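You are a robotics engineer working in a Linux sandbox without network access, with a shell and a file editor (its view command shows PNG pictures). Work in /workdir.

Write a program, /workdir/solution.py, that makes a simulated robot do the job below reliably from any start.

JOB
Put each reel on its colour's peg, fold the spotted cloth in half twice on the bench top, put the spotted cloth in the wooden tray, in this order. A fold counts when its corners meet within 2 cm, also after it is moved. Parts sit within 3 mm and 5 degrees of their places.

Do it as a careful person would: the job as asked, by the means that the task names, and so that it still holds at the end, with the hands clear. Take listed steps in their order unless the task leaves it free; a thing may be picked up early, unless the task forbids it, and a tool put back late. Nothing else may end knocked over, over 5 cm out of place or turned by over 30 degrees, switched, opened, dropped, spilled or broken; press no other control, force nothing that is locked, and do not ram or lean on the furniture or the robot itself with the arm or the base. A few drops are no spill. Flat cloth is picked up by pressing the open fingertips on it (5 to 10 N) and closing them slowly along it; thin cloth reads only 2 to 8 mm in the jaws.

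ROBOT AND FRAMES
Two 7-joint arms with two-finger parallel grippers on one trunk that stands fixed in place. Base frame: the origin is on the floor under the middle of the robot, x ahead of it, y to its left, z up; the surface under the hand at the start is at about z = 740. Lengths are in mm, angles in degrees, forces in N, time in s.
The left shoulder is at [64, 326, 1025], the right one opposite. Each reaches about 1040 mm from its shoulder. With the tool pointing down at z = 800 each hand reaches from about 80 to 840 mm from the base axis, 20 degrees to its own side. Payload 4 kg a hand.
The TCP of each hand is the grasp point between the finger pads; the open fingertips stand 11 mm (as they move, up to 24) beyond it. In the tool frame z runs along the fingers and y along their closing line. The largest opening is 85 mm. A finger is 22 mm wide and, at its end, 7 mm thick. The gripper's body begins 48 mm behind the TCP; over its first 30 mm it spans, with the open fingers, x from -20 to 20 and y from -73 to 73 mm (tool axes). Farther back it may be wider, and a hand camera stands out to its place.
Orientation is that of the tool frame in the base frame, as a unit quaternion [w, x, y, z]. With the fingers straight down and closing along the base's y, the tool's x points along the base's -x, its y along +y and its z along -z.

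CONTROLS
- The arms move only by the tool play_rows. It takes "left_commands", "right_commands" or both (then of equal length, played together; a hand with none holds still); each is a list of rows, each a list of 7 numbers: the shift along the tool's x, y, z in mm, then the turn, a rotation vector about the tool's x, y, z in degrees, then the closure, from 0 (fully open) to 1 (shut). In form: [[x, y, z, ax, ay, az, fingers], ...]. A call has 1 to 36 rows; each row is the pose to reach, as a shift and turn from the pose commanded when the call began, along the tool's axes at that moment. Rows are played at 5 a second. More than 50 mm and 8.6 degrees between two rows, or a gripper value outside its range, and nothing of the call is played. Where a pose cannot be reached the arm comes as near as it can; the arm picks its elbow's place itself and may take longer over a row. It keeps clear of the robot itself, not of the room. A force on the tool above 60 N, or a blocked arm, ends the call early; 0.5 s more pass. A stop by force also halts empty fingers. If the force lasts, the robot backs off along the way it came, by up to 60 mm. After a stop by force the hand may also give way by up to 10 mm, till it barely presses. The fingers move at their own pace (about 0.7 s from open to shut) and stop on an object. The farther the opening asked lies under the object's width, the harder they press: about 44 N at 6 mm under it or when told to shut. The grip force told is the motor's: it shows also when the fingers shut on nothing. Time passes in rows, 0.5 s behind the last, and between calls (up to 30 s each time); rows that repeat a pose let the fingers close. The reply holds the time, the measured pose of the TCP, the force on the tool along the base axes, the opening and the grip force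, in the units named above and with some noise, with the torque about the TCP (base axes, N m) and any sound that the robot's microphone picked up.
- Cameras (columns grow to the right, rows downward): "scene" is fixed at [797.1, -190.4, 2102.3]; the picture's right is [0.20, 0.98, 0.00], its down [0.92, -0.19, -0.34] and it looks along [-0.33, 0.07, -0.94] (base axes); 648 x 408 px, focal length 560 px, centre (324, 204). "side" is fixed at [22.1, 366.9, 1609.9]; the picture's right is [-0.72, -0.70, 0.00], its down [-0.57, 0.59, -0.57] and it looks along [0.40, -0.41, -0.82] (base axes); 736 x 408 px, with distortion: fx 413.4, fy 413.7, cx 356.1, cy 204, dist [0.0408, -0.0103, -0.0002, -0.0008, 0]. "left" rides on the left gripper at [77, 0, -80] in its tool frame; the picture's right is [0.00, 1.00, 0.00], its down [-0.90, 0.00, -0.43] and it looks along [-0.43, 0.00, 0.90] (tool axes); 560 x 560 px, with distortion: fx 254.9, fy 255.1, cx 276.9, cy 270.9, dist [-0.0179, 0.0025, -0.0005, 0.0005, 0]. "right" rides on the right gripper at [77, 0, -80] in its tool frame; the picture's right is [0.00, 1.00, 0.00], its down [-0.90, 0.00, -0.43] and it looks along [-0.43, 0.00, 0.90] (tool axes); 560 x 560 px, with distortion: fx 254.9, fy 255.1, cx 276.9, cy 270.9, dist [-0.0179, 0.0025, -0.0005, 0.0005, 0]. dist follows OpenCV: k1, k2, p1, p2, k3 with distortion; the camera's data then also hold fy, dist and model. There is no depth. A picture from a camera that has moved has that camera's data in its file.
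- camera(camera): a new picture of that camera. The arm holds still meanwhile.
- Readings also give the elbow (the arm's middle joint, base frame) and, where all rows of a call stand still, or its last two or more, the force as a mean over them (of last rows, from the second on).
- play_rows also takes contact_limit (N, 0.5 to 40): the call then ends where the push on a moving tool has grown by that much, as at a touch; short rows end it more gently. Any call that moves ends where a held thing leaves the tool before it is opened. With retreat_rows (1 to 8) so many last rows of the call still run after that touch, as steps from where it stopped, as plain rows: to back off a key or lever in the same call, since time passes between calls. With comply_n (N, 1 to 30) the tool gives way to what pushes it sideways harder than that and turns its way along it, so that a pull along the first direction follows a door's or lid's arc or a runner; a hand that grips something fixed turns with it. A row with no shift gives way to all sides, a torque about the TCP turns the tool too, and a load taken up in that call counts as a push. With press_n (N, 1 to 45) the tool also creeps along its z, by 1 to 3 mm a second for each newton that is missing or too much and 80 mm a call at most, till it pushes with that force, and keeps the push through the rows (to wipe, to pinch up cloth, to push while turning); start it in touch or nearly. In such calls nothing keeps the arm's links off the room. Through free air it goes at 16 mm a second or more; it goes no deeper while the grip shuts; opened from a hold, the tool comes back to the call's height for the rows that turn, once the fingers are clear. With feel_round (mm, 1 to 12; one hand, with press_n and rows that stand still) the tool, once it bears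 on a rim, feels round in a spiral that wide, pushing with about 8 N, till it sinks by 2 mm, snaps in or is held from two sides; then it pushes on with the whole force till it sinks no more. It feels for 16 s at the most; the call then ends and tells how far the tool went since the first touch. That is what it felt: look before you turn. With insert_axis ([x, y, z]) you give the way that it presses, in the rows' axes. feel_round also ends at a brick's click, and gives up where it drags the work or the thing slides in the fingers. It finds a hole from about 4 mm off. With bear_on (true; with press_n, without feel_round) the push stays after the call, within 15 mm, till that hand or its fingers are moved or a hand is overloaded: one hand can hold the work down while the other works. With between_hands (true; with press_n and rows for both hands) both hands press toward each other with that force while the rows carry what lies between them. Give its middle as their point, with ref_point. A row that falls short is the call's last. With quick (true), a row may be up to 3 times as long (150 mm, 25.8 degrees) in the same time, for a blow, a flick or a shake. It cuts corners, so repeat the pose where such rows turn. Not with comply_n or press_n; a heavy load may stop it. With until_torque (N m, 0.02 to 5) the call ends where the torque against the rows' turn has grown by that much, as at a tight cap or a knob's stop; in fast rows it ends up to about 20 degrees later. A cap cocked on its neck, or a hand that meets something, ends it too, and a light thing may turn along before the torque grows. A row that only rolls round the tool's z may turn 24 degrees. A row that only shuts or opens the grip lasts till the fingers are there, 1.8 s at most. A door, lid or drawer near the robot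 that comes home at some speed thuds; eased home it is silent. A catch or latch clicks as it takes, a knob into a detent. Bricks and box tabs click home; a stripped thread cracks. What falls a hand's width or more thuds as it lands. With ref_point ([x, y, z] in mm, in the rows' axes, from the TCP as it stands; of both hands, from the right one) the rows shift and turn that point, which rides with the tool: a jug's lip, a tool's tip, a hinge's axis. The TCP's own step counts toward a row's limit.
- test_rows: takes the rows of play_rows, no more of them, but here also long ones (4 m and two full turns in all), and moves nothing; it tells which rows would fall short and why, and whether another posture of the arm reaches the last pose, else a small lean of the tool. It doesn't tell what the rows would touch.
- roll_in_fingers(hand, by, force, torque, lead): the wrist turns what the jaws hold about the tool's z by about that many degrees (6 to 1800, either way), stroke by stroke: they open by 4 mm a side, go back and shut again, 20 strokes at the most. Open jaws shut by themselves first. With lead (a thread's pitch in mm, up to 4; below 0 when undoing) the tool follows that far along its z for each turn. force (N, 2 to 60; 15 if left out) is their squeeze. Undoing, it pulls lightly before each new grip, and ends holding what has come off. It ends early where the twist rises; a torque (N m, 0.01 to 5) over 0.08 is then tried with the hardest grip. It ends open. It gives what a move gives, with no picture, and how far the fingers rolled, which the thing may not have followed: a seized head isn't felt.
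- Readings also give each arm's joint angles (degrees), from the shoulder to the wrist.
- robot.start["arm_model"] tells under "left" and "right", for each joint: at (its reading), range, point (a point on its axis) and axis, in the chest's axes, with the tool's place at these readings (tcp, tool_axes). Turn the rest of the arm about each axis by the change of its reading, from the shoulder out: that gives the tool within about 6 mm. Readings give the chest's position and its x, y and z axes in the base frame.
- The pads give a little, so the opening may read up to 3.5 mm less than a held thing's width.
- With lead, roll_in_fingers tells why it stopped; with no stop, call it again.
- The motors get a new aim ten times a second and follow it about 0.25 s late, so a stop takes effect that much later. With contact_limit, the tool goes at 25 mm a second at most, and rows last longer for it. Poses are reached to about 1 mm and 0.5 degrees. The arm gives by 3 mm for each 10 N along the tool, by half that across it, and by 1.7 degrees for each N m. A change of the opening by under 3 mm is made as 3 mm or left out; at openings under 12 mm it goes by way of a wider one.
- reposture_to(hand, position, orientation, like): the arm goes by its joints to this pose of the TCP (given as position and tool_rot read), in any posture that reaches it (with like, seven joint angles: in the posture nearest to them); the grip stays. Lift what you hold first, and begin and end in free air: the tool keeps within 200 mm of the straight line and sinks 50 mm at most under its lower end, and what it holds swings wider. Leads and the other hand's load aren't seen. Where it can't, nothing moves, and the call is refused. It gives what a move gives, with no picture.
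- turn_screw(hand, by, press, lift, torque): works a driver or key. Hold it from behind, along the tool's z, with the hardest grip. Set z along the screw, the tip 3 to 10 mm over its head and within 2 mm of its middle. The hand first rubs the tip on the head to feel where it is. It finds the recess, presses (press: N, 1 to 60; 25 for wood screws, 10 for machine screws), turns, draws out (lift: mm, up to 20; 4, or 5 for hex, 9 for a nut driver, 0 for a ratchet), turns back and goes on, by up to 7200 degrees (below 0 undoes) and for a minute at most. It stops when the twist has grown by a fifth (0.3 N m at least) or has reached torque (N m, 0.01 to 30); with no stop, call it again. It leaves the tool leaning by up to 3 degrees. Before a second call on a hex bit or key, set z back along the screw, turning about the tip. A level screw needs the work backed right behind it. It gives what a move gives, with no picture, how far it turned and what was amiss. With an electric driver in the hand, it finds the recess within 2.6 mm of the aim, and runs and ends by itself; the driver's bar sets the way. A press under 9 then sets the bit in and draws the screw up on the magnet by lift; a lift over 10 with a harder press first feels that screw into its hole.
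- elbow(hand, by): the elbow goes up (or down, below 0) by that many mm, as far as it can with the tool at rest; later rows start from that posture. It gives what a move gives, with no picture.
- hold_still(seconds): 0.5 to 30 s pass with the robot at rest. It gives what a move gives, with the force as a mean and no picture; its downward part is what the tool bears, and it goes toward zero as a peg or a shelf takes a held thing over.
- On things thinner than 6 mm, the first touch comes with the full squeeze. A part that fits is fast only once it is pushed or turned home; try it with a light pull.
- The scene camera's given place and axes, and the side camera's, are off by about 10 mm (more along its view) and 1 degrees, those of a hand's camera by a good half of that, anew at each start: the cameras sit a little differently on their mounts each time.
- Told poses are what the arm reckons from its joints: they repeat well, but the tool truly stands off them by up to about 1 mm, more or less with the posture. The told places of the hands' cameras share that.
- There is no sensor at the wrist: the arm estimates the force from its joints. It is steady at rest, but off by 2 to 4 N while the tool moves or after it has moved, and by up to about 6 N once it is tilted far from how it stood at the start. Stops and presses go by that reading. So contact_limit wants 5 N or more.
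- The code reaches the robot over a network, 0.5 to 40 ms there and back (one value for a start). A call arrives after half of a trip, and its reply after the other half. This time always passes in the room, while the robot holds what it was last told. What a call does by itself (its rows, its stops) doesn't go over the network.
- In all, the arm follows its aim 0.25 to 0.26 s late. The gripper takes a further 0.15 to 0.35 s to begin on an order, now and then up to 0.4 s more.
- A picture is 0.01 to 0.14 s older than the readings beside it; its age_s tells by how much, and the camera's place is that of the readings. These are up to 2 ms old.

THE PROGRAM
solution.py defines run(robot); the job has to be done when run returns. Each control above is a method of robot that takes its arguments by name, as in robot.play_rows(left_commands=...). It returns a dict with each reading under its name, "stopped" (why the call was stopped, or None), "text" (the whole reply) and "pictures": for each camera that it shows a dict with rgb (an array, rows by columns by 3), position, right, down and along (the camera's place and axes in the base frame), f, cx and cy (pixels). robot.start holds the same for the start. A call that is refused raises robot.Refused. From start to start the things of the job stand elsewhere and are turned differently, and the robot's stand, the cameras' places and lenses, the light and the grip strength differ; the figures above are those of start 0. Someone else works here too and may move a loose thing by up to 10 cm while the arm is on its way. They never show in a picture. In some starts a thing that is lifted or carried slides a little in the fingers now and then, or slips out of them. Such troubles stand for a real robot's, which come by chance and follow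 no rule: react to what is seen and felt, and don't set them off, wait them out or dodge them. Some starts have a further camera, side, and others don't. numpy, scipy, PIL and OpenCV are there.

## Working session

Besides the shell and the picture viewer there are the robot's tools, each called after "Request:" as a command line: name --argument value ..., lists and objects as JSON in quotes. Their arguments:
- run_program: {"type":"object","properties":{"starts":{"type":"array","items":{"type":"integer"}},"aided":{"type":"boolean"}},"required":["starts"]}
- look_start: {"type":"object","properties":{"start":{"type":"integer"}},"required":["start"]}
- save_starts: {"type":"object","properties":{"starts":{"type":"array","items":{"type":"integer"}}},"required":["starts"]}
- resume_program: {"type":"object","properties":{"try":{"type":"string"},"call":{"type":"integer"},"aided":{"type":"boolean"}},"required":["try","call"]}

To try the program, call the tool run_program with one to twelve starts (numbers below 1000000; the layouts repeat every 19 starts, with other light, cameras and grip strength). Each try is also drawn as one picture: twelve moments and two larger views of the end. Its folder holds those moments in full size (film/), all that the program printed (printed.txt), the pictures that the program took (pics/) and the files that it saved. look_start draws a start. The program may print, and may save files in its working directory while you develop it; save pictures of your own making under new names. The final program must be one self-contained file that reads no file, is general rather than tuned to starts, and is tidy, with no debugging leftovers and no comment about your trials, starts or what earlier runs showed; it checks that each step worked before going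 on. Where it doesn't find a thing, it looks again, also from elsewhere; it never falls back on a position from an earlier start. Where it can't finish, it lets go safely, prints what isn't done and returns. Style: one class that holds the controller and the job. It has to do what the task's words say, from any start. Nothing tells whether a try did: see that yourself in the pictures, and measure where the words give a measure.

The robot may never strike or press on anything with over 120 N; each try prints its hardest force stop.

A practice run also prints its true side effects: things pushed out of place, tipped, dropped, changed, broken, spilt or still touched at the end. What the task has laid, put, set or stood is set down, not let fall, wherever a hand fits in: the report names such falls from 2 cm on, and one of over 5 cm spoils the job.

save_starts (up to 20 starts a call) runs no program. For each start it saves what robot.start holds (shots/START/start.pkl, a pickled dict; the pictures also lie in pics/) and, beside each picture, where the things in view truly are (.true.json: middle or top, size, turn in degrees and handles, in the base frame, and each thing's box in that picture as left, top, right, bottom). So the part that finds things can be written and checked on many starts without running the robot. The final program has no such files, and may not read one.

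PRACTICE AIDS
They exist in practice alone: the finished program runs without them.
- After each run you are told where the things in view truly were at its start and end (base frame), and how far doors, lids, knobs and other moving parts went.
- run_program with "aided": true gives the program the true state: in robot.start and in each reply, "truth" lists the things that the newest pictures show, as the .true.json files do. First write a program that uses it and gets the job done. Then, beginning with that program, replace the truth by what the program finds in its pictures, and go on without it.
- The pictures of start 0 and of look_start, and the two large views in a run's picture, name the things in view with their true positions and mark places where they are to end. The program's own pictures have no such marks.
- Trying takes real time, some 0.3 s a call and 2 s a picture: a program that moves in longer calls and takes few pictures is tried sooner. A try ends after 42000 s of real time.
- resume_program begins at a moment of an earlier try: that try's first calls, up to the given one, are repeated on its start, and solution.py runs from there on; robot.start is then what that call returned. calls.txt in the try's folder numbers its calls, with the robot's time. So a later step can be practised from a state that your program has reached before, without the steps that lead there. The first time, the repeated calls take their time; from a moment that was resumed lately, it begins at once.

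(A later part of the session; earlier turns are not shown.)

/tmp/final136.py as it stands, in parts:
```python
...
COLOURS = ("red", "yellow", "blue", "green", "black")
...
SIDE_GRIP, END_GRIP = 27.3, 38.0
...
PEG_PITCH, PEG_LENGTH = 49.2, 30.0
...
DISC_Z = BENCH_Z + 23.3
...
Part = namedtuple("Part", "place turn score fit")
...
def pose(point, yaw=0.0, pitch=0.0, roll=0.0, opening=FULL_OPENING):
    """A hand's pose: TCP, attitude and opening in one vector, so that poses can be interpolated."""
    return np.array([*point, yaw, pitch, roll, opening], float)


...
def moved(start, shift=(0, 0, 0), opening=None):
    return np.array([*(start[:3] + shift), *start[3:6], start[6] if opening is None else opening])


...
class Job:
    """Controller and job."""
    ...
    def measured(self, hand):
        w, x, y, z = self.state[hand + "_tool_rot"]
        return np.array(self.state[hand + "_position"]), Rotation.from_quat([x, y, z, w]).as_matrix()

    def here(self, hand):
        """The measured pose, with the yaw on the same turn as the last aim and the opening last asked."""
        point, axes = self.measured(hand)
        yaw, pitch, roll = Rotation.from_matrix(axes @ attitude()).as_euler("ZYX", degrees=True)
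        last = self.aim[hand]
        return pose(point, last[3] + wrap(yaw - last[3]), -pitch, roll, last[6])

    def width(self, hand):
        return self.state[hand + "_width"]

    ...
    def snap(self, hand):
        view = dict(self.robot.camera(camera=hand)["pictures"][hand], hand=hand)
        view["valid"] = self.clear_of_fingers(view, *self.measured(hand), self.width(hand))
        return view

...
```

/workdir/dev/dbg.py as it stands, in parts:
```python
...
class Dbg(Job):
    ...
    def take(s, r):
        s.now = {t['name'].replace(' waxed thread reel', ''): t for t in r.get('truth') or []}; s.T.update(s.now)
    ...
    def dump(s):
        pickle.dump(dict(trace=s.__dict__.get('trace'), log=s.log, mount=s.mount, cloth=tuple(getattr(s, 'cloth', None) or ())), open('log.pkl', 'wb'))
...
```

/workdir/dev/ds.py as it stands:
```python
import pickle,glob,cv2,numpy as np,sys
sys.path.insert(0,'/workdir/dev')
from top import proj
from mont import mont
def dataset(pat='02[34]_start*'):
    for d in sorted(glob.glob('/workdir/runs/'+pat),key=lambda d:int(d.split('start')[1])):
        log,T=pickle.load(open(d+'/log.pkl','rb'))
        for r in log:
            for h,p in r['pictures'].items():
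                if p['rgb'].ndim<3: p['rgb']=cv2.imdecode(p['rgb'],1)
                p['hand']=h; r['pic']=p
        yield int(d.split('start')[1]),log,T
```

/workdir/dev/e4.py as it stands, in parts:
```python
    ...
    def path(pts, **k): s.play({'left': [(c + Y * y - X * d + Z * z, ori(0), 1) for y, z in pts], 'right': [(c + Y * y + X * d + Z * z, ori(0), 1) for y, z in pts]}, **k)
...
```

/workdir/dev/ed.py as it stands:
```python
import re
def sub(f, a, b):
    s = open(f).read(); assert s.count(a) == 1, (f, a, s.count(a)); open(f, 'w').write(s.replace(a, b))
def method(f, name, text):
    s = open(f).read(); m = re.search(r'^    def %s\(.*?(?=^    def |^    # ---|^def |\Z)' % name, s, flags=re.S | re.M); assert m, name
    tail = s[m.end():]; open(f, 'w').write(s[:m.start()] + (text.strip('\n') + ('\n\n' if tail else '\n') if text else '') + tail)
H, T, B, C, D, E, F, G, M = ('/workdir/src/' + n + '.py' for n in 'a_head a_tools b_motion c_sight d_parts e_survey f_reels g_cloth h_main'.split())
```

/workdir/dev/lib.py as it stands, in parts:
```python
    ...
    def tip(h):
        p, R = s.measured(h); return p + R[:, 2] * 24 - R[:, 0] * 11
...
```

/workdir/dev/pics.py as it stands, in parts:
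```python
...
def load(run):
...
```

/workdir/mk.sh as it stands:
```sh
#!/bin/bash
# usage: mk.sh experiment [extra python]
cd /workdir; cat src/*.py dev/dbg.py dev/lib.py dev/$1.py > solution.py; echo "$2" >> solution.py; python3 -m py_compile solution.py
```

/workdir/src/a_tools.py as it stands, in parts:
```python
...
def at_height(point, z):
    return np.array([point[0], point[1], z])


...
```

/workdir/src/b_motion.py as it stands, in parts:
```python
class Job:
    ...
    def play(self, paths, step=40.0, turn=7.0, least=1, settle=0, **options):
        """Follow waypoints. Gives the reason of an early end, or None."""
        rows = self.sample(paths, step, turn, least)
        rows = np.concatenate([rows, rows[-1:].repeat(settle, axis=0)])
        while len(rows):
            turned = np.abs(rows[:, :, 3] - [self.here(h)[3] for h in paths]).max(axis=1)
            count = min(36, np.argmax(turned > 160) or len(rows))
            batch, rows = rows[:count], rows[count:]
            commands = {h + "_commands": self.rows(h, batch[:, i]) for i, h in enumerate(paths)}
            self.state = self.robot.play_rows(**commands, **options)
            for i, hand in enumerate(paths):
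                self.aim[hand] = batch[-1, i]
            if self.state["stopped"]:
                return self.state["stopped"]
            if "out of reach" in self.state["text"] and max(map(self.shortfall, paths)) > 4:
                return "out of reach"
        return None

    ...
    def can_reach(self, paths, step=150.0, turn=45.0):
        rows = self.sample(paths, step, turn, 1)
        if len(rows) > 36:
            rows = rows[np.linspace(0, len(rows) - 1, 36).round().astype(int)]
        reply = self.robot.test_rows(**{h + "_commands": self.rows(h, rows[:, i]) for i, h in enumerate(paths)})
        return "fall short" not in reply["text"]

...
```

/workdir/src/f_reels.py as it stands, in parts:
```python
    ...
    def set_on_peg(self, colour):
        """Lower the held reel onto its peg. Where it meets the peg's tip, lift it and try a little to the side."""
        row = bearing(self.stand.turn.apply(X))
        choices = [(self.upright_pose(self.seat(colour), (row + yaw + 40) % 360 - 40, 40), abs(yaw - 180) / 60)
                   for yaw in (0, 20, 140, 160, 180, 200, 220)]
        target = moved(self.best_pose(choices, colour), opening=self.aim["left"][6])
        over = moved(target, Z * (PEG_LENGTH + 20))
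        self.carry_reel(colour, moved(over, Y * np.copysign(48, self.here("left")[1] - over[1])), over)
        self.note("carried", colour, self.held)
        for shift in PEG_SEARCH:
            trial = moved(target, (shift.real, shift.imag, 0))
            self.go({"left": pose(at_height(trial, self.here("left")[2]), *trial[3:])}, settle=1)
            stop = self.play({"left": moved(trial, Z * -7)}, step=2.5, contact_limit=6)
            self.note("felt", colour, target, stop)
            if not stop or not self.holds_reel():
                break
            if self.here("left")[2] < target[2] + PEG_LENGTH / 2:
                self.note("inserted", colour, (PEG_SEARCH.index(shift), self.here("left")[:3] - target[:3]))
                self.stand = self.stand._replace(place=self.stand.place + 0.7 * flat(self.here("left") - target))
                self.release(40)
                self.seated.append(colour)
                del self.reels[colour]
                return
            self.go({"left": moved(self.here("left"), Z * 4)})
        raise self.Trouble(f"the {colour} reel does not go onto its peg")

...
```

Request:
resume_program --try "137_start270" --call 510 --aided true

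```text
start 270: the program ran to its end; ended at 783 s after 95 calls; force stops 0; side effects: none; picture: runs/138_start270/film.png
truly, at the start (base frame, mm): red waxed thread reel middle [382.0, 173.0, 769.0], turned 170.0 degrees; yellow waxed thread reel middle [562.0, 138.0, 754.0], turned 92.0 degrees; blue waxed thread reel middle [313.0, 222.0, 754.0], turned 1.0 degrees; green waxed thread reel middle [332.0, 139.0, 769.0], turned 77.0 degrees; black waxed thread reel middle [225.0, 161.0, 760.0], turned 166.0 degrees; spotted cloth middle [420.0, -163.0, 741.0], its own corners [[348.0, 64.0, 750.0], [211.0, -265.0, 741.0], [486.0, -387.0, 741.0], [620.0, -51.0, 742.0]], 100% lying open; bench top top [585.0, -255.0, 740.0], turned -90.0 degrees; sewing tray top [352.0, -515.0, 745.0], turned -89.0 degrees; reel board middle [385.0, 100.0, 747.0], turned -90.0 degrees; reel stand middle [385.0, 57.0, 775.0], turned -89.0 degrees; wooden tray middle [352.0, -515.0, 752.0], turned -89.0 degrees
truly, at the end (base frame, mm): red waxed thread reel middle [283.0, 58.0, 783.0], turned 148.0 degrees; yellow waxed thread reel middle [331.0, 60.0, 783.0], turned 43.0 degrees; blue waxed thread reel middle [380.0, 61.0, 783.0], turned -84.0 degrees; green waxed thread reel middle [430.0, 62.0, 783.0], turned 127.0 degrees; black waxed thread reel middle [478.0, 63.0, 783.0], turned 167.0 degrees; spotted cloth middle [432.0, -205.0, 741.0], its own corners [[357.0, 22.0, 756.0], [227.0, -307.0, 741.0], [498.0, -412.0, 748.0], [629.0, -92.0, 742.0]], 100% lying open; bench top top [585.0, -255.0, 740.0], turned -90.0 degrees; sewing tray top [352.0, -515.0, 745.0], turned -89.0 degrees; reel stand middle [381.0, 61.0, 771.0], turned -89.0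 degrees; reel board middle [380.0, 101.0, 747.0], turned -89.0 degrees; wooden tray middle [352.0, -515.0, 752.0], turned -89.0 degrees; teal t-shirt middle [579.0, -746.0, 772.0], its own corners (two of the hem, then the upper outer ends) [[492.0, -753.0, 742.0], [564.0, -741.0, 741.0], [624.0, -844.0, 741.0], [520.0, -670.0, 741.0]], the middle of its top edge [666.0, -769.0, 742.0], 21% lying open
Trying again: no room for the hand @put_reel>pick>reach_for>grip_for>best_pose.
Trying again: no room for the hand @put_reel>pick>reach_for>grip_for>best_pose.
wmin 0
```

```bash
cd /workdir && sed -n 150,200p runs/137_start270/calls.txt | tr '\n' ';' | sed 's/play_rows/p/g;s/test_rows/t/g'; echo; python3 - <<'E'
import glob,re
for d in sorted(glob.glob('runs/13[02367]_start*')):
    L=[l.split() for l in open(d+'/calls.txt') if l[0].isdigit()]
    run=0; out=[]
    for l in L:
        if l[3]=='play_rows': run+=1
        else:
            if run>13 and float(l[1])<420: out.append((int(l[0])-run,run))
            run=0
    print(d[5:],out)
E
```

```text
150 208.2 s t;151 211.7 s p;152 211.7 s camera;153 217.7 s t;154 220.8 s p;155 221.9 s p;156 221.9 s camera;157 223.7 s p;158 225.9 s p;159 227.3 s p;160 227.3 s t;161 231.7 s p;162 232.7 s p;163 235.3 s p;164 236.1 s p;165 237.0 s p;166 240.6 s p;167 241.9 s p;168 243.0 s p;169 243.2 s t;170 243.9 s p;171 246.0 s p;172 247.1 s p;173 247.1 s camera;174 247.9 s p;175 248.0 s t;176 250.3 s p;177 250.3 s camera;178 250.3 s t;179 253.9 s p;180 253.9 s camera;181 253.9 s t;182 257.4 s p;183 257.5 s camera;184 258.1 s t;185 261.4 s p;186 262.6 s p;187 262.6 s camera;188 263.8 s p;189 266.0 s p;190 267.4 s p;191 267.5 s t;192 270.6 s p;193 271.5 s p;194 272.6 s p;195 273.3 s p;196 274.2 s p;197 275.5 s p;198 276.2 s p;199 277.1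 s p;200 278.9 s p;
130_start192 []
130_start194 [(257, 17)]
130_start196 [(201, 19)]
130_start197 []
130_start198 [(213, 17)]
130_start201 [(212, 17)]
130_start202 [(199, 17)]
130_start203 [(118, 20), (194, 17)]
130_start205 [(199, 17)]
130_start206 [(268, 17)]
130_start207 [(242, 17)]
130_start208 [(199, 17)]
132_start209 [(195, 18)]
132_start210 [(247, 17)]
132_start211 [(193, 17)]
132_start212 [(225, 17)]
132_start213 [(272, 17)]
132_start214 [(213, 17)]
132_start215 [(204, 19)]
132_start216 [(87, 17), (127, 17), (235, 17)]
132_start217 [(211, 17)]
132_start218 [(198, 19)]
132_start219 [(253, 17)]
132_start220 [(167, 97)]
133_start221 [(200, 18)]
133_start222 [(176, 17)]
133_start223 []
133_start224 [(202, 17)]
133_start225 []
133_start226 [(214, 18)]
133_start227 [(256, 18)]
133_start229 [(131, 44), (197, 14), (258, 17)]
133_start232 [(182, 97)]
133_start235 [(222, 17)]
133_start238 [(201, 97)]
133_start239 []
136_start247 [(219, 20)]
136_start248 [(161, 97), (297, 15)]
136_start249 [(179, 17)]
136_start250 [(214, 17)]
136_start251 [(257, 17)]
136_start252 [(105, 17), (229, 17)]
136_start253 [(215, 17)]
136_start254 [(215, 17)]
136_start257 []
136_start258 [(201, 18)]
136_start261 [(102, 14), (206, 17)]
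136_start263 [(269, 19)]
137_start255 [(254, 17)]
137_start256 [(176, 18)]
137_start259 [(231, 17)]
137_start260 [(193, 17)]
137_start262 [(219, 17)]
137_start264 [(215, 17)]
137_start265 [(199, 17)]
137_start267 [(159, 32)]
137_start270 [(192, 97)]
137_start276 [(255, 17)]
137_start280 [(204, 17)]
137_start282 [(269, 17)]
```

```bash
cd /workdir && cat > dev/x_h.py <<'E'
def run(robot):
    s = Dbg(robot)
    s.aim['left'] = pose([0,0,0], 180, opening=s.width('left')); s.aim['left'] = s.here('left')
    s.snap('left'); s.take(s.robot.camera(camera='scene'))
    tcp, axes = s.measured('left'); print('hand', s.here('left'), s.width('left'), s.state['left_grip_force'])
    for c in COLOURS:
        if c in s.T and np.linalg.norm(s.T[c]['centre'] - tcp) < 45:
            print(c, (s.T[c]['centre'] - tcp) @ axes, {k: v for k, v in s.T[c].items() if k not in ('name', 'box')})
    print(s.T.get('reel stand', {}).get('centre'))
    s.dump()
E
./mk.sh x_h ""; for r in 136_start248:161 133_start232:182 132_start220:167 133_start238:201 133_start229:131 137_start267:159; do d=${r%:*}; n=${r#*:}; echo $d; sed -n "$((n-5)),$((n+5))p" runs/$d/calls.txt | tr '\n' ';'; echo; done
```

```text
136_start248
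156 214.9 s play_rows;157 217.1 s play_rows;158 218.1 s play_rows;159 219.7 s play_rows;160 219.8 s test_rows;161 223.9 s play_rows;162 224.9 s play_rows;163 228.2 s play_rows;164 229.0 s play_rows;165 229.9 s play_rows;166 231.4 s play_rows;
133_start232
177 243.0 s play_rows;178 245.2 s play_rows;179 246.6 s play_rows;180 247.7 s play_rows;181 247.7 s test_rows;182 250.7 s play_rows;183 251.6 s play_rows;184 255.1 s play_rows;185 255.8 s play_rows;186 256.7 s play_rows;187 257.9 s play_rows;
132_start220
162 208.3 s camera;163 209.5 s play_rows;164 211.7 s play_rows;165 213.1 s play_rows;166 213.1 s test_rows;167 216.3 s play_rows;168 217.2 s play_rows;169 220.8 s play_rows;170 221.5 s play_rows;171 222.4 s play_rows;172 223.7 s play_rows;
133_start238
196 277.8 s play_rows;197 280.0 s play_rows;198 281.4 s play_rows;199 282.5 s play_rows;200 282.6 s test_rows;201 285.5 s play_rows;202 286.4 s play_rows;203 289.1 s play_rows;204 289.9 s play_rows;205 290.8 s play_rows;206 292.1 s play_rows;
133_start229
126 171.5 s camera;127 172.7 s play_rows;128 174.9 s play_rows;129 176.3 s play_rows;130 176.3 s test_rows;131 179.9 s play_rows;132 180.8 s play_rows;133 182.5 s play_rows;134 183.3 s play_rows;135 184.2 s play_rows;136 185.6 s play_rows;
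137_start267
154 208.8 s camera;155 210.0 s play_rows;156 212.2 s play_rows;157 213.1 s play_rows;158 213.1 s test_rows;159 217.5 s play_rows;160 218.4 s play_rows;161 220.9 s play_rows;162 221.7 s play_rows;163 222.6 s play_rows;164 224.6 s play_rows;
```

Request:
resume_program --try "137_start270" --call 192 --aided true

```text
start 270: the program ran to its end; ended at 271 s after 2 calls; force stops 0; side effects: reel red is still touched; picture: runs/139_start270/film.png
truly, at the start (base frame, mm): red waxed thread reel middle [382.0, 173.0, 769.0], turned 170.0 degrees; yellow waxed thread reel middle [562.0, 138.0, 754.0], turned 92.0 degrees; blue waxed thread reel middle [313.0, 222.0, 754.0], turned 1.0 degrees; green waxed thread reel middle [332.0, 139.0, 769.0], turned 77.0 degrees; black waxed thread reel middle [225.0, 161.0, 760.0], turned 166.0 degrees; spotted cloth middle [420.0, -163.0, 741.0], its own corners [[348.0, 64.0, 750.0], [211.0, -265.0, 741.0], [486.0, -387.0, 741.0], [620.0, -51.0, 742.0]], 100% lying open; bench top top [585.0, -255.0, 740.0], turned -90.0 degrees; sewing tray top [352.0, -515.0, 745.0], turned -89.0 degrees; reel board middle [385.0, 100.0, 747.0], turned -90.0 degrees; reel stand middle [385.0, 57.0, 775.0], turned -89.0 degrees; wooden tray middle [352.0, -515.0, 752.0], turned -89.0 degrees
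truly, at the end (base frame, mm): red waxed thread reel middle [283.0, 62.0, 813.0], turned 165.0 degrees; yellow waxed thread reel middle [567.0, 125.0, 760.0], turned 85.0 degrees; blue waxed thread reel middle [313.0, 222.0, 754.0], turned 1.0 degrees; green waxed thread reel middle [380.0, 123.0, 769.0], turned 75.0 degrees; black waxed thread reel middle [484.0, 66.0, 783.0], turned 166.0 degrees; spotted cloth middle [432.0, -205.0, 741.0], its own corners [[357.0, 23.0, 754.0], [227.0, -307.0, 741.0], [498.0, -412.0, 748.0], [629.0, -92.0, 742.0]], 100% lying open; bench top top [585.0, -255.0, 740.0], turned -90.0 degrees; sewing tray top [352.0, -515.0, 745.0], turned -89.0 degrees; reel stand middle [386.0, 64.0, 771.0], turned -89.0 degrees; reel board middle [385.0, 103.0, 747.0], turned -89.0 degrees; wooden tray middle [352.0, -515.0, 752.0], turned -89.0 degrees; teal t-shirt middle [579.0, -746.0, 772.0], its own corners (two of the hem, then the upper outer ends) [[492.0, -753.0, 742.0], [564.0, -741.0, 741.0], [624.0, -844.0, 741.0], [520.0, -670.0, 741.0]], the middle of its top edge [666.0, -769.0, 742.0], 21% lying open
hand [286.4  61.5 849.  181.3  -0.2  -0.3  29.2] 29.2 19.2
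red [-3.5 -0.4 36. ] {'centre': [283.0, 62.0, 813.0], 'size': [30.0, 30.0, 40.0], 'yaw': 165.0, 'tilt': 7, 'foot_top_z': [790.0, 835.0]}
[386.0, 64.0, 771.0]
```

Request:
resume_program --try "136_start248" --call 161 --aided true

```text
start 248: the program ran to its end; ended at 224 s after 2 calls; force stops 0; side effects: reel green is still touched; picture: runs/140_start248/film.png
truly, at the start (base frame, mm): red waxed thread reel middle [313.0, 4.0, 754.0], turned -89.0 degrees; yellow waxed thread reel middle [478.0, 118.0, 769.0], turned -160.0 degrees; blue waxed thread reel middle [329.0, 127.0, 760.0], turned -171.0 degrees; green waxed thread reel middle [423.0, 154.0, 764.0], turned 129.0 degrees; black waxed thread reel middle [534.0, 74.0, 769.0], turned -113.0 degrees; spotted cloth middle [568.0, -244.0, 741.0], its own corners [[479.0, -20.0, 757.0], [368.0, -361.0, 741.0], [650.0, -462.0, 741.0], [761.0, -118.0, 742.0]], 100% lying open; bench top top [685.0, -305.0, 740.0], turned -90.0 degrees; sewing tray top [491.0, -572.0, 745.0], turned -90.0 degrees; reel board middle [485.0, 50.0, 747.0], turned -90.0 degrees; reel stand middle [485.0, 10.0, 771.0], turned -90.0 degrees; wooden tray middle [491.0, -572.0, 752.0], turned -90.0 degrees
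truly, at the end (base frame, mm): red waxed thread reel middle [365.0, 193.0, 760.0], turned 65.0 degrees; yellow waxed thread reel middle [436.0, 9.0, 783.0], turned -166.0 degrees; blue waxed thread reel middle [486.0, 10.0, 783.0], turned -170.0 degrees; green waxed thread reel middle [539.0, 10.0, 837.0], turned -163.0 degrees; black waxed thread reel middle [584.0, 10.0, 783.0], turned -74.0 degrees; spotted cloth middle [568.0, -244.0, 741.0], its own corners [[479.0, -20.0, 757.0], [368.0, -361.0, 741.0], [650.0, -462.0, 741.0], [761.0, -118.0, 742.0]], 100% lying open; bench top top [685.0, -305.0, 740.0], turned -90.0 degrees; sewing tray top [491.0, -572.0, 745.0], turned -90.0 degrees; reel stand middle [486.0, 10.0, 771.0], turned -90.0 degrees; reel board middle [485.0, 50.0, 747.0], turned -90.0 degrees; wooden tray middle [491.0, -572.0, 752.0], turned -90.0 degrees; teal t-shirt middle [679.0, -796.0, 772.0], its own corners (two of the hem, then the upper outer ends) [[592.0, -803.0, 742.0], [664.0, -791.0, 741.0], [725.0, -894.0, 741.0], [620.0, -720.0, 741.0]], the middle of its top edge [766.0, -819.0, 742.0], 21% lying open
hand [532.9  10.1 849.8 180.1   0.1   0.5  29.3] 29.3 19.7
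green [ 6.1  0.  12.8] {'centre': [539.0, 10.0, 837.0], 'size': [30.0, 30.0, 40.0], 'yaw': -163.0, 'tilt': 15, 'foot_top_z': [813.0, 861.0]}
[486.0, 10.0, 771.0]
```

Request:
resume_program --try "132_start220" --call 167 --aided true

```text
start 220: the program ran to its end; ended at 216 s after 2 calls; force stops 0; side effects: reel blue is still touched; picture: runs/141_start220/film.png
truly, at the start (base frame, mm): red waxed thread reel middle [594.0, 208.0, 760.0], turned -68.0 degrees; yellow waxed thread reel middle [595.0, 116.0, 760.0], turned -104.0 degrees; blue waxed thread reel middle [256.0, 176.0, 754.0], turned -81.0 degrees; green waxed thread reel middle [276.0, 131.0, 760.0], turned -98.0 degrees; black waxed thread reel middle [451.0, 188.0, 769.0], turned -44.0 degrees; spotted cloth middle [455.0, -145.0, 741.0], its own corners [[301.0, 44.0, 741.0], [300.0, -319.0, 741.0], [600.0, -327.0, 741.0], [601.0, 35.0, 742.0]], 100% lying open; bench top top [635.0, -205.0, 740.0], turned -90.0 degrees; sewing tray top [405.0, -511.0, 745.0], turned -89.0 degrees; reel stand middle [435.0, 110.0, 771.0], turned -90.0 degrees; reel board middle [435.0, 150.0, 747.0], turned -90.0 degrees; wooden tray middle [405.0, -511.0, 752.0], turned -89.0 degrees
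truly, at the end (base frame, mm): red waxed thread reel middle [338.0, 110.0, 783.0], turned -73.0 degrees; yellow waxed thread reel middle [387.0, 111.0, 783.0], turned -105.0 degrees; blue waxed thread reel middle [436.0, 110.0, 815.0], turned -75.0 degrees; green waxed thread reel middle [485.0, 111.0, 783.0], turned -58.0 degrees; black waxed thread reel middle [534.0, 111.0, 783.0], turned -45.0 degrees; spotted cloth middle [455.0, -145.0, 741.0], its own corners [[301.0, 44.0, 741.0], [300.0, -319.0, 741.0], [600.0, -327.0, 741.0], [601.0, 35.0, 742.0]], 100% lying open; bench top top [635.0, -205.0, 740.0], turned -90.0 degrees; sewing tray top [405.0, -511.0, 745.0], turned -89.0 degrees; reel stand middle [436.0, 110.0, 771.0], turned -90.0 degrees; reel board middle [435.0, 150.0, 747.0], turned -90.0 degrees; wooden tray middle [405.0, -511.0, 752.0], turned -89.0 degrees; teal t-shirt middle [629.0, -696.0, 772.0], its own corners (two of the hem, then the upper outer ends) [[542.0, -703.0, 742.0], [614.0, -691.0, 741.0], [674.0, -794.0, 741.0], [570.0, -620.0, 741.0]], the middle of its top edge [716.0, -719.0, 742.0], 21% lying open
hand [434.5 109.2 848.8 180.   -0.1   0.   28.8] 28.8 19.5
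blue [ 1.4 -0.8 33.8] {'centre': [436.0, 110.0, 815.0], 'size': [30.0, 30.0, 40.0], 'yaw': -75.0, 'tilt': 180, 'foot_top_z': [795.0, 835.0]}
[436.0, 110.0, 771.0]
```

```bash
cd /workdir && cat > dev/th.py <<'E'
import sys; sys.path.insert(0,'/workdir/dev')
from off import *
ims=[]
for d in ('139_start270','140_start248','141_start220'):
    L=pickle.load(open(f'/workdir/runs/{d}/log.pkl','rb')); v=L['log'][0]
    im=cv2.imdecode(v['rgb'],1)[:,:,::-1]; ims.append(cv2.resize(im[200:480,160:400],None,fx=1.8,fy=1.8))
cv2.imwrite('/workdir/view/a.png',np.hstack(ims))
E
python3 dev/th.py
```

```text
(no output)
```

View /workdir/view/a.png

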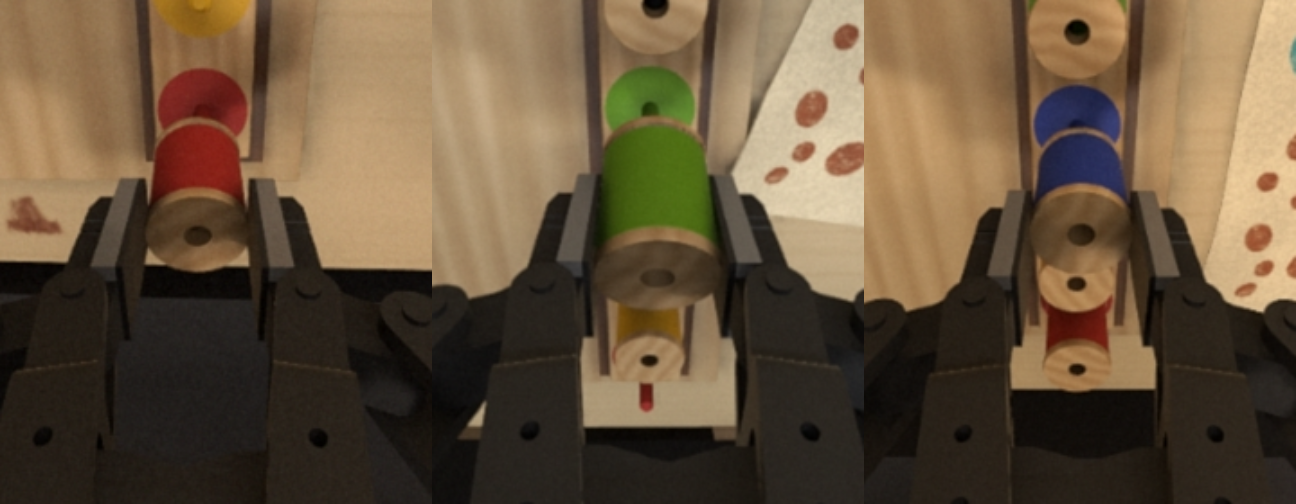

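```bash
cd /workdir && cat > dev/x_h.py <<'E'
class Hh(Dbg):
    first = True
    def carry_reel(s, *a):
        if not s.first: Job.carry_reel(s, *a)
        s.first = False
    def best_pose(s, choices, ignored=None):
        return moved(s.here('left'), -50 * Z) if s.first else Job.best_pose(s, choices, ignored)
    def play(s, paths, **k):
        stop = Dbg.play(s, paths, **k)
        if 'contact_limit' in k: print(round(s.here('left')[2] - s.z0, 1), end=' ')
        return stop
def run(robot):
    s = Hh(robot)
    s.aim['left'] = pose([0,0,0], 180, opening=SIDE_GRIP); s.aim['left'] = s.here('left'); s.z0 = s.here('left')[2] - 50
    s.snap('left'); s.take(s.robot.camera(camera='scene'))
    tcp, axes = s.measured('left')
    c = min((c for c in COLOURS if c in s.T), key=lambda c: np.linalg.norm(s.T[c]['centre'] - tcp))
    print(c, (s.T[c]['centre'] - tcp) @ axes, s.T[c]['tilt'])
    s.stand = Part(at_height(s.T['reel stand']['centre'], DISC_Z), Rotation.identity(), 0, 0); s.frame = s.stand.place
    s.reels = {c: Part(tcp, Rotation.identity(), 0, 0)}; s.held = np.array([0, 0, 16.]), Z
    try: s.set_on_peg(c); print('seated')
    except s.Trouble as e: print(e)
    s.dump()
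E
python3 - <<'E'
import sys; sys.path.insert(0,'/workdir/dev')
from ed import *
sub(F,"""            if self.here("left")[2] < target[2] + PEG_LENGTH / 2:""","""            # A reel that has slid down in the fingers comes to rest early, but still well below the peg's tip.
            if self.here("left")[2] < target[2] + PEG_LENGTH - 7:""")
E
./mk.sh x_h ""
```

```text
(no output)
```

Request:
resume_program --try "137_start270" --call 192 --aided true

```text
start 270: the program crashed; ended at 271 s after 2 calls; force stops 0; side effects: reel red is still touched; picture: runs/142_start270/film.png
truly, at the start (base frame, mm): red waxed thread reel middle [382.0, 173.0, 769.0], turned 170.0 degrees; yellow waxed thread reel middle [562.0, 138.0, 754.0], turned 92.0 degrees; blue waxed thread reel middle [313.0, 222.0, 754.0], turned 1.0 degrees; green waxed thread reel middle [332.0, 139.0, 769.0], turned 77.0 degrees; black waxed thread reel middle [225.0, 161.0, 760.0], turned 166.0 degrees; spotted cloth middle [420.0, -163.0, 741.0], its own corners [[348.0, 64.0, 750.0], [211.0, -265.0, 741.0], [486.0, -387.0, 741.0], [620.0, -51.0, 742.0]], 100% lying open; bench top top [585.0, -255.0, 740.0], turned -90.0 degrees; sewing tray top [352.0, -515.0, 745.0], turned -89.0 degrees; reel board middle [385.0, 100.0, 747.0], turned -90.0 degrees; reel stand middle [385.0, 57.0, 775.0], turned -89.0 degrees; wooden tray middle [352.0, -515.0, 752.0], turned -89.0 degrees
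truly, at the end (base frame, mm): red waxed thread reel middle [283.0, 62.0, 813.0], turned 165.0 degrees; yellow waxed thread reel middle [567.0, 125.0, 760.0], turned 85.0 degrees; blue waxed thread reel middle [313.0, 222.0, 754.0], turned 1.0 degrees; green waxed thread reel middle [380.0, 123.0, 769.0], turned 75.0 degrees; black waxed thread reel middle [484.0, 66.0, 783.0], turned 166.0 degrees; spotted cloth middle [432.0, -205.0, 741.0], its own corners [[357.0, 23.0, 754.0], [227.0, -307.0, 741.0], [498.0, -412.0, 748.0], [629.0, -92.0, 742.0]], 100% lying open; bench top top [585.0, -255.0, 740.0], turned -90.0 degrees; sewing tray top [352.0, -515.0, 745.0], turned -89.0 degrees; reel stand middle [386.0, 64.0, 771.0], turned -89.0 degrees; reel board middle [385.0, 103.0, 747.0], turned -89.0 degrees; wooden tray middle [352.0, -515.0, 752.0], turned -89.0 degrees; teal t-shirt middle [579.0, -746.0, 772.0], its own corners (two of the hem, then the upper outer ends) [[492.0, -753.0, 742.0], [564.0, -741.0, 741.0], [624.0, -844.0, 741.0], [520.0, -670.0, 741.0]], the middle of its top edge [666.0, -769.0, 742.0], 21% lying open
red [-3.5 -0.4 36. ] 7
Traceback (most recent call last):
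  File "solution.py", line 1704, in run
    try: s.set_on_peg(c); print('seated')
         ~~~~~~~~~~~~^^^
  File "solution.py", line 1071, in set_on_peg
    self.note("carried", colour, self.held)
    ^^^^^^^^^
AttributeError: 'Hh' object has no attribute 'note'
```

Request:
resume_program --try "132_start220" --call 167 --aided true

```text
start 220: the program crashed; ended at 216 s after 2 calls; force stops 0; side effects: reel blue is still touched; picture: runs/143_start220/film.png
truly, at the start (base frame, mm): red waxed thread reel middle [594.0, 208.0, 760.0], turned -68.0 degrees; yellow waxed thread reel middle [595.0, 116.0, 760.0], turned -104.0 degrees; blue waxed thread reel middle [256.0, 176.0, 754.0], turned -81.0 degrees; green waxed thread reel middle [276.0, 131.0, 760.0], turned -98.0 degrees; black waxed thread reel middle [451.0, 188.0, 769.0], turned -44.0 degrees; spotted cloth middle [455.0, -145.0, 741.0], its own corners [[301.0, 44.0, 741.0], [300.0, -319.0, 741.0], [600.0, -327.0, 741.0], [601.0, 35.0, 742.0]], 100% lying open; bench top top [635.0, -205.0, 740.0], turned -90.0 degrees; sewing tray top [405.0, -511.0, 745.0], turned -89.0 degrees; reel stand middle [435.0, 110.0, 771.0], turned -90.0 degrees; reel board middle [435.0, 150.0, 747.0], turned -90.0 degrees; wooden tray middle [405.0, -511.0, 752.0], turned -89.0 degrees
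truly, at the end (base frame, mm): red waxed thread reel middle [338.0, 110.0, 783.0], turned -73.0 degrees; yellow waxed thread reel middle [387.0, 111.0, 783.0], turned -105.0 degrees; blue waxed thread reel middle [435.0, 110.0, 817.0], turned -75.0 degrees; green waxed thread reel middle [485.0, 111.0, 783.0], turned -58.0 degrees; black waxed thread reel middle [534.0, 111.0, 783.0], turned -45.0 degrees; spotted cloth middle [455.0, -145.0, 741.0], its own corners [[301.0, 44.0, 741.0], [300.0, -319.0, 741.0], [600.0, -327.0, 741.0], [601.0, 35.0, 742.0]], 100% lying open; bench top top [635.0, -205.0, 740.0], turned -90.0 degrees; sewing tray top [405.0, -511.0, 745.0], turned -89.0 degrees; reel stand middle [436.0, 110.0, 771.0], turned -90.0 degrees; reel board middle [435.0, 150.0, 747.0], turned -90.0 degrees; wooden tray middle [405.0, -511.0, 752.0], turned -89.0 degrees; teal t-shirt middle [629.0, -696.0, 772.0], its own corners (two of the hem, then the upper outer ends) [[542.0, -703.0, 742.0], [614.0, -691.0, 741.0], [674.0, -794.0, 741.0], [570.0, -620.0, 741.0]], the middle of its top edge [716.0, -719.0, 742.0], 21% lying open
blue [ 0.5 -0.7 31.3] 179
Traceback (most recent call last):
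  File "solution.py", line 1704, in run
    try: s.set_on_peg(c); print('seated')
         ~~~~~~~~~~~~^^^
  File "solution.py", line 1071, in set_on_peg
    self.note("carried", colour, self.held)
    ^^^^^^^^^
AttributeError: 'Hh' object has no attribute 'note'
```

Request:
resume_program --try "136_start248" --call 161 --aided true

```text
start 248: the program crashed; ended at 224 s after 2 calls; force stops 0; side effects: reel green is still touched; picture: runs/144_start248/film.png
truly, at the start (base frame, mm): red waxed thread reel middle [313.0, 4.0, 754.0], turned -89.0 degrees; yellow waxed thread reel middle [478.0, 118.0, 769.0], turned -160.0 degrees; blue waxed thread reel middle [329.0, 127.0, 760.0], turned -171.0 degrees; green waxed thread reel middle [423.0, 154.0, 764.0], turned 129.0 degrees; black waxed thread reel middle [534.0, 74.0, 769.0], turned -113.0 degrees; spotted cloth middle [568.0, -244.0, 741.0], its own corners [[479.0, -20.0, 757.0], [368.0, -361.0, 741.0], [650.0, -462.0, 741.0], [761.0, -118.0, 742.0]], 100% lying open; bench top top [685.0, -305.0, 740.0], turned -90.0 degrees; sewing tray top [491.0, -572.0, 745.0], turned -90.0 degrees; reel board middle [485.0, 50.0, 747.0], turned -90.0 degrees; reel stand middle [485.0, 10.0, 771.0], turned -90.0 degrees; wooden tray middle [491.0, -572.0, 752.0], turned -90.0 degrees
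truly, at the end (base frame, mm): red waxed thread reel middle [365.0, 193.0, 760.0], turned 65.0 degrees; yellow waxed thread reel middle [436.0, 9.0, 783.0], turned -166.0 degrees; blue waxed thread reel middle [486.0, 10.0, 783.0], turned -170.0 degrees; green waxed thread reel middle [539.0, 10.0, 837.0], turned -163.0 degrees; black waxed thread reel middle [584.0, 10.0, 783.0], turned -74.0 degrees; spotted cloth middle [568.0, -244.0, 741.0], its own corners [[479.0, -20.0, 757.0], [368.0, -361.0, 741.0], [650.0, -462.0, 741.0], [761.0, -118.0, 742.0]], 100% lying open; bench top top [685.0, -305.0, 740.0], turned -90.0 degrees; sewing tray top [491.0, -572.0, 745.0], turned -90.0 degrees; reel stand middle [486.0, 10.0, 771.0], turned -90.0 degrees; reel board middle [485.0, 50.0, 747.0], turned -90.0 degrees; wooden tray middle [491.0, -572.0, 752.0], turned -90.0 degrees; teal t-shirt middle [679.0, -796.0, 772.0], its own corners (two of the hem, then the upper outer ends) [[592.0, -803.0, 742.0], [664.0, -791.0, 741.0], [725.0, -894.0, 741.0], [620.0, -720.0, 741.0]], the middle of its top edge [766.0, -819.0, 742.0], 21% lying open
green [ 6.1  0.  12.8] 15
Traceback (most recent call last):
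  File "solution.py", line 1704, in run
    try: s.set_on_peg(c); print('seated')
         ~~~~~~~~~~~~^^^
  File "solution.py", line 1071, in set_on_peg
    self.note("carried", colour, self.held)
    ^^^^^^^^^
AttributeError: 'Hh' object has no attribute 'note'
```

Request:
resume_program --try "137_start267" --call 159 --aided true

```text
start 267: the program crashed; ended at 218 s after 2 calls; force stops 0; side effects: reel green is still touched; picture: runs/145_start267/film.png
truly, at the start (base frame, mm): red waxed thread reel middle [313.0, 4.0, 754.0], turned -89.0 degrees; yellow waxed thread reel middle [478.0, 118.0, 769.0], turned -160.0 degrees; blue waxed thread reel middle [329.0, 127.0, 760.0], turned -171.0 degrees; green waxed thread reel middle [424.0, 154.0, 764.0], turned 129.0 degrees; black waxed thread reel middle [534.0, 74.0, 769.0], turned -113.0 degrees; spotted cloth middle [568.0, -244.0, 741.0], its own corners [[479.0, -20.0, 757.0], [367.0, -361.0, 741.0], [650.0, -462.0, 741.0], [761.0, -118.0, 742.0]], 100% lying open; bench top top [685.0, -305.0, 740.0], turned -90.0 degrees; sewing tray top [490.0, -573.0, 745.0], turned -90.0 degrees; reel board middle [485.0, 50.0, 747.0], turned -90.0 degrees; reel stand middle [485.0, 10.0, 771.0], turned -90.0 degrees; wooden tray middle [490.0, -573.0, 752.0], turned -90.0 degrees
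truly, at the end (base frame, mm): red waxed thread reel middle [365.0, 191.0, 760.0], turned 44.0 degrees; yellow waxed thread reel middle [435.0, 9.0, 783.0], turned -161.0 degrees; blue waxed thread reel middle [484.0, 9.0, 783.0], turned -162.0 degrees; green waxed thread reel middle [538.0, 9.0, 837.0], turned -149.0 degrees; black waxed thread reel middle [582.0, 9.0, 783.0], turned -74.0 degrees; spotted cloth middle [568.0, -244.0, 741.0], its own corners [[479.0, -20.0, 757.0], [367.0, -361.0, 741.0], [650.0, -462.0, 741.0], [761.0, -118.0, 742.0]], 100% lying open; bench top top [685.0, -305.0, 740.0], turned -90.0 degrees; sewing tray top [490.0, -573.0, 745.0], turned -90.0 degrees; reel stand middle [485.0, 10.0, 771.0], turned -90.0 degrees; reel board middle [485.0, 50.0, 747.0], turned -90.0 degrees; wooden tray middle [490.0, -573.0, 752.0], turned -90.0 degrees; teal t-shirt middle [679.0, -796.0, 772.0], its own corners (two of the hem, then the upper outer ends) [[591.0, -804.0, 742.0], [664.0, -791.0, 741.0], [724.0, -894.0, 741.0], [620.0, -720.0, 741.0]], the middle of its top edge [766.0, -819.0, 742.0], 21% lying open
green [ 5.4  0.2 11.7] 18
Traceback (most recent call last):
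  File "solution.py", line 1704, in run
    try: s.set_on_peg(c); print('seated')
         ~~~~~~~~~~~~^^^
  File "solution.py", line 1071, in set_on_peg
    self.note("carried", colour, self.held)
    ^^^^^^^^^
AttributeError: 'Hh' object has no attribute 'note'
```

```bash
cd /workdir && sed -i 's/^    first = True/    first = True\n    def note(s, *a): pass/' dev/x_h.py && ./mk.sh x_h "" && sed -n 95,160p runs/137_start267/calls.txt | tr '\n' ';' | sed 's/play_rows/p/g;s/test_rows/t/g'; echo; ls runs/137_start267/pics | grep png | sed 's/_left.png//' | tr '\n' ' ' | cut -c1-500
```

```text
95 132.5 s camera;96 133.7 s p;97 135.9 s p;98 136.9 s p;99 136.9 s t;100 140.1 s p;101 141.0 s p;102 143.9 s p;103 144.6 s p;104 145.5 s p;105 149.1 s p;106 150.3 s p;107 151.6 s p;108 151.7 s t;109 152.5 s p;110 153.9 s p;111 155.1 s p;112 155.1 s camera;113 156.3 s p;114 158.5 s p;115 159.9 s p;116 160.0 s t;117 162.6 s p;118 163.5 s p;119 168.7 s p;120 170.1 s p;121 171.2 s p;122 171.3 s t;123 172.1 s p;124 173.4 s p;125 174.5 s p;126 174.5 s camera;127 175.8 s p;128 177.9 s p;129 178.9 s p;130 178.9 s t;131 182.5 s p;132 183.4 s p;133 188.4 s p;134 189.7 s p;135 190.8 s p;136 190.9 s t;137 191.7 s p;138 193.0 s p;139 194.1 s p;140 194.2 s camera;141 195.0 s p;142 195.0 s t;143 198.5 s p;144 198.6 s camera;145 198.6 s t;146 202.1 s p;147 202.2 s camera;148 202.2 s t;149 205.7 s p;150 205.7 s camera;151 206.5 s t;152 207.6 s p;153 208.7 s p;154 208.8 s camera;155 210.0 s p;156 212.2 s p;157 213.1 s p;158 213.1 s t;159 217.5 s p;160 218.4 s p;
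000 000_right.png 000_scene.png 000_side.png 011_right.png 014_right.png 018_right.png 021_right.png 024_right.png 028_right.png 032_right.png 035_right.png 042 046 049 052 056 060 063 067 071 074 078 081 085 088 092 097 113 132 148 164 169 172 175 179 222 225 229 234 248 265 269 272 287 290 293 298 311 314 317 321 335 338 341 351_right.png 354_right.png 356 357_right.png 379_right.png 382_right.png 392_right.png 404_right.png 407_right.png 414_right.png 417_right.png 420_right.png 423_right.png
```

Request:
resume_program --try "137_start270" --call 192 --aided true

```text
start 270: the program ran to its end; ended at 292 s after 21 calls; force stops 0; side effects: none; picture: runs/146_start270/film.png
truly, at the start (base frame, mm): red waxed thread reel middle [382.0, 173.0, 769.0], turned 170.0 degrees; yellow waxed thread reel middle [562.0, 138.0, 754.0], turned 92.0 degrees; blue waxed thread reel middle [313.0, 222.0, 754.0], turned 1.0 degrees; green waxed thread reel middle [332.0, 139.0, 769.0], turned 77.0 degrees; black waxed thread reel middle [225.0, 161.0, 760.0], turned 166.0 degrees; spotted cloth middle [420.0, -163.0, 741.0], its own corners [[348.0, 64.0, 750.0], [211.0, -265.0, 741.0], [486.0, -387.0, 741.0], [620.0, -51.0, 742.0]], 100% lying open; bench top top [585.0, -255.0, 740.0], turned -90.0 degrees; sewing tray top [352.0, -515.0, 745.0], turned -89.0 degrees; reel board middle [385.0, 100.0, 747.0], turned -90.0 degrees; reel stand middle [385.0, 57.0, 775.0], turned -89.0 degrees; wooden tray middle [352.0, -515.0, 752.0], turned -89.0 degrees
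truly, at the end (base frame, mm): red waxed thread reel middle [284.0, 61.0, 783.0], turned 166.0 degrees; yellow waxed thread reel middle [567.0, 125.0, 760.0], turned 85.0 degrees; blue waxed thread reel middle [313.0, 222.0, 754.0], turned 1.0 degrees; green waxed thread reel middle [377.0, 122.0, 769.0], turned 75.0 degrees; black waxed thread reel middle [480.0, 65.0, 783.0], turned 166.0 degrees; spotted cloth middle [432.0, -205.0, 741.0], its own corners [[357.0, 23.0, 754.0], [227.0, -307.0, 741.0], [498.0, -412.0, 748.0], [629.0, -92.0, 742.0]], 100% lying open; bench top top [585.0, -255.0, 740.0], turned -90.0 degrees; sewing tray top [352.0, -515.0, 745.0], turned -89.0 degrees; reel stand middle [382.0, 63.0, 771.0], turned -89.0 degrees; reel board middle [382.0, 103.0, 747.0], turned -89.0 degrees; wooden tray middle [352.0, -515.0, 752.0], turned -89.0 degrees; teal t-shirt middle [579.0, -746.0, 772.0], its own corners (two of the hem, then the upper outer ends) [[492.0, -753.0, 742.0], [564.0, -741.0, 741.0], [624.0, -844.0, 741.0], [520.0, -670.0, 741.0]], the middle of its top edge [666.0, -769.0, 742.0], 21% lying open
red [-3.5 -0.4 36. ] 7
49.8 49.5 42.4 41.6 40.8 19.6 seated
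```

Request:
resume_program --try "132_start220" --call 167 --aided true

```text
start 220: the program ran to its end; ended at 224 s after 6 calls; force stops 0; side effects: none; picture: runs/147_start220/film.png
truly, at the start (base frame, mm): red waxed thread reel middle [594.0, 208.0, 760.0], turned -68.0 degrees; yellow waxed thread reel middle [595.0, 116.0, 760.0], turned -104.0 degrees; blue waxed thread reel middle [256.0, 176.0, 754.0], turned -81.0 degrees; green waxed thread reel middle [276.0, 131.0, 760.0], turned -98.0 degrees; black waxed thread reel middle [451.0, 188.0, 769.0], turned -44.0 degrees; spotted cloth middle [455.0, -145.0, 741.0], its own corners [[301.0, 44.0, 741.0], [300.0, -319.0, 741.0], [600.0, -327.0, 741.0], [601.0, 35.0, 742.0]], 100% lying open; bench top top [635.0, -205.0, 740.0], turned -90.0 degrees; sewing tray top [405.0, -511.0, 745.0], turned -89.0 degrees; reel stand middle [435.0, 110.0, 771.0], turned -90.0 degrees; reel board middle [435.0, 150.0, 747.0], turned -90.0 degrees; wooden tray middle [405.0, -511.0, 752.0], turned -89.0 degrees
truly, at the end (base frame, mm): red waxed thread reel middle [338.0, 110.0, 783.0], turned -73.0 degrees; yellow waxed thread reel middle [387.0, 110.0, 783.0], turned -105.0 degrees; blue waxed thread reel middle [436.0, 110.0, 783.0], turned -75.0 degrees; green waxed thread reel middle [485.0, 111.0, 783.0], turned -58.0 degrees; black waxed thread reel middle [534.0, 110.0, 783.0], turned -45.0 degrees; spotted cloth middle [455.0, -145.0, 741.0], its own corners [[301.0, 44.0, 741.0], [300.0, -319.0, 741.0], [600.0, -327.0, 741.0], [601.0, 35.0, 742.0]], 100% lying open; bench top top [635.0, -205.0, 740.0], turned -90.0 degrees; sewing tray top [405.0, -511.0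, 745.0], turned -89.0 degrees; reel stand middle [436.0, 110.0, 771.0], turned -90.0 degrees; reel board middle [435.0, 150.0, 747.0], turned -90.0 degrees; wooden tray middle [405.0, -511.0, 752.0], turned -89.0 degrees; teal t-shirt middle [629.0, -696.0, 772.0], its own corners (two of the hem, then the upper outer ends) [[542.0, -703.0, 742.0], [614.0, -691.0, 741.0], [674.0, -794.0, 741.0], [570.0, -620.0, 741.0]], the middle of its top edge [716.0, -719.0, 742.0], 21% lying open
blue [ 0.5 -0.7 31.3] 179
16.2 seated
```

Request:
resume_program --try "136_start248" --call 161 --aided true

```text
start 248: the program ran to its end; ended at 326 s after 98 calls; force stops 0; side effects: reel green is still touched; picture: runs/148_start248/film.png
truly, at the start (base frame, mm): red waxed thread reel middle [313.0, 4.0, 754.0], turned -89.0 degrees; yellow waxed thread reel middle [478.0, 118.0, 769.0], turned -160.0 degrees; blue waxed thread reel middle [329.0, 127.0, 760.0], turned -171.0 degrees; green waxed thread reel middle [423.0, 154.0, 764.0], turned 129.0 degrees; black waxed thread reel middle [534.0, 74.0, 769.0], turned -113.0 degrees; spotted cloth middle [568.0, -244.0, 741.0], its own corners [[479.0, -20.0, 757.0], [368.0, -361.0, 741.0], [650.0, -462.0, 741.0], [761.0, -118.0, 742.0]], 100% lying open; bench top top [685.0, -305.0, 740.0], turned -90.0 degrees; sewing tray top [491.0, -572.0, 745.0], turned -90.0 degrees; reel board middle [485.0, 50.0, 747.0], turned -90.0 degrees; reel stand middle [485.0, 10.0, 771.0], turned -90.0 degrees; wooden tray middle [491.0, -572.0, 752.0], turned -90.0 degrees
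truly, at the end (base frame, mm): red waxed thread reel middle [365.0, 193.0, 760.0], turned 65.0 degrees; yellow waxed thread reel middle [436.0, 9.0, 783.0], turned -166.0 degrees; blue waxed thread reel middle [486.0, 10.0, 783.0], turned -170.0 degrees; green waxed thread reel middle [543.0, 6.0, 817.0], turned -165.0 degrees; black waxed thread reel middle [584.0, 10.0, 783.0], turned -74.0 degrees; spotted cloth middle [568.0, -244.0, 741.0], its own corners [[479.0, -20.0, 757.0], [368.0, -361.0, 741.0], [650.0, -462.0, 741.0], [761.0, -118.0, 742.0]], 100% lying open; bench top top [685.0, -305.0, 740.0], turned -90.0 degrees; sewing tray top [491.0, -572.0, 745.0], turned -90.0 degrees; reel stand middle [486.0, 10.0, 771.0], turned -90.0 degrees; reel board middle [485.0, 50.0, 747.0], turned -90.0 degrees; wooden tray middle [491.0, -572.0, 752.0], turned -90.0 degrees; teal t-shirt middle [679.0, -796.0, 772.0], its own corners (two of the hem, then the upper outer ends) [[592.0, -803.0, 742.0], [664.0, -791.0, 741.0], [725.0, -894.0, 741.0], [620.0, -720.0, 741.0]], the middle of its top edge [766.0, -819.0, 742.0], 21% lying open
green [ 6.1  0.  12.8] 15
28.3 27.9 27.3 27.0 26.3 26.9 26.3 25.5 24.6 24.6 24.6 24.6 24.5 24.3 24.2 24.3 24.5 24.6 24.4 24.1 24.3 24.0 24.0 24.1 24.0 23.9 23.8 24.0 23.9 23.7 23.9 23.6 the green reel does not go onto its peg @set_on_peg
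```

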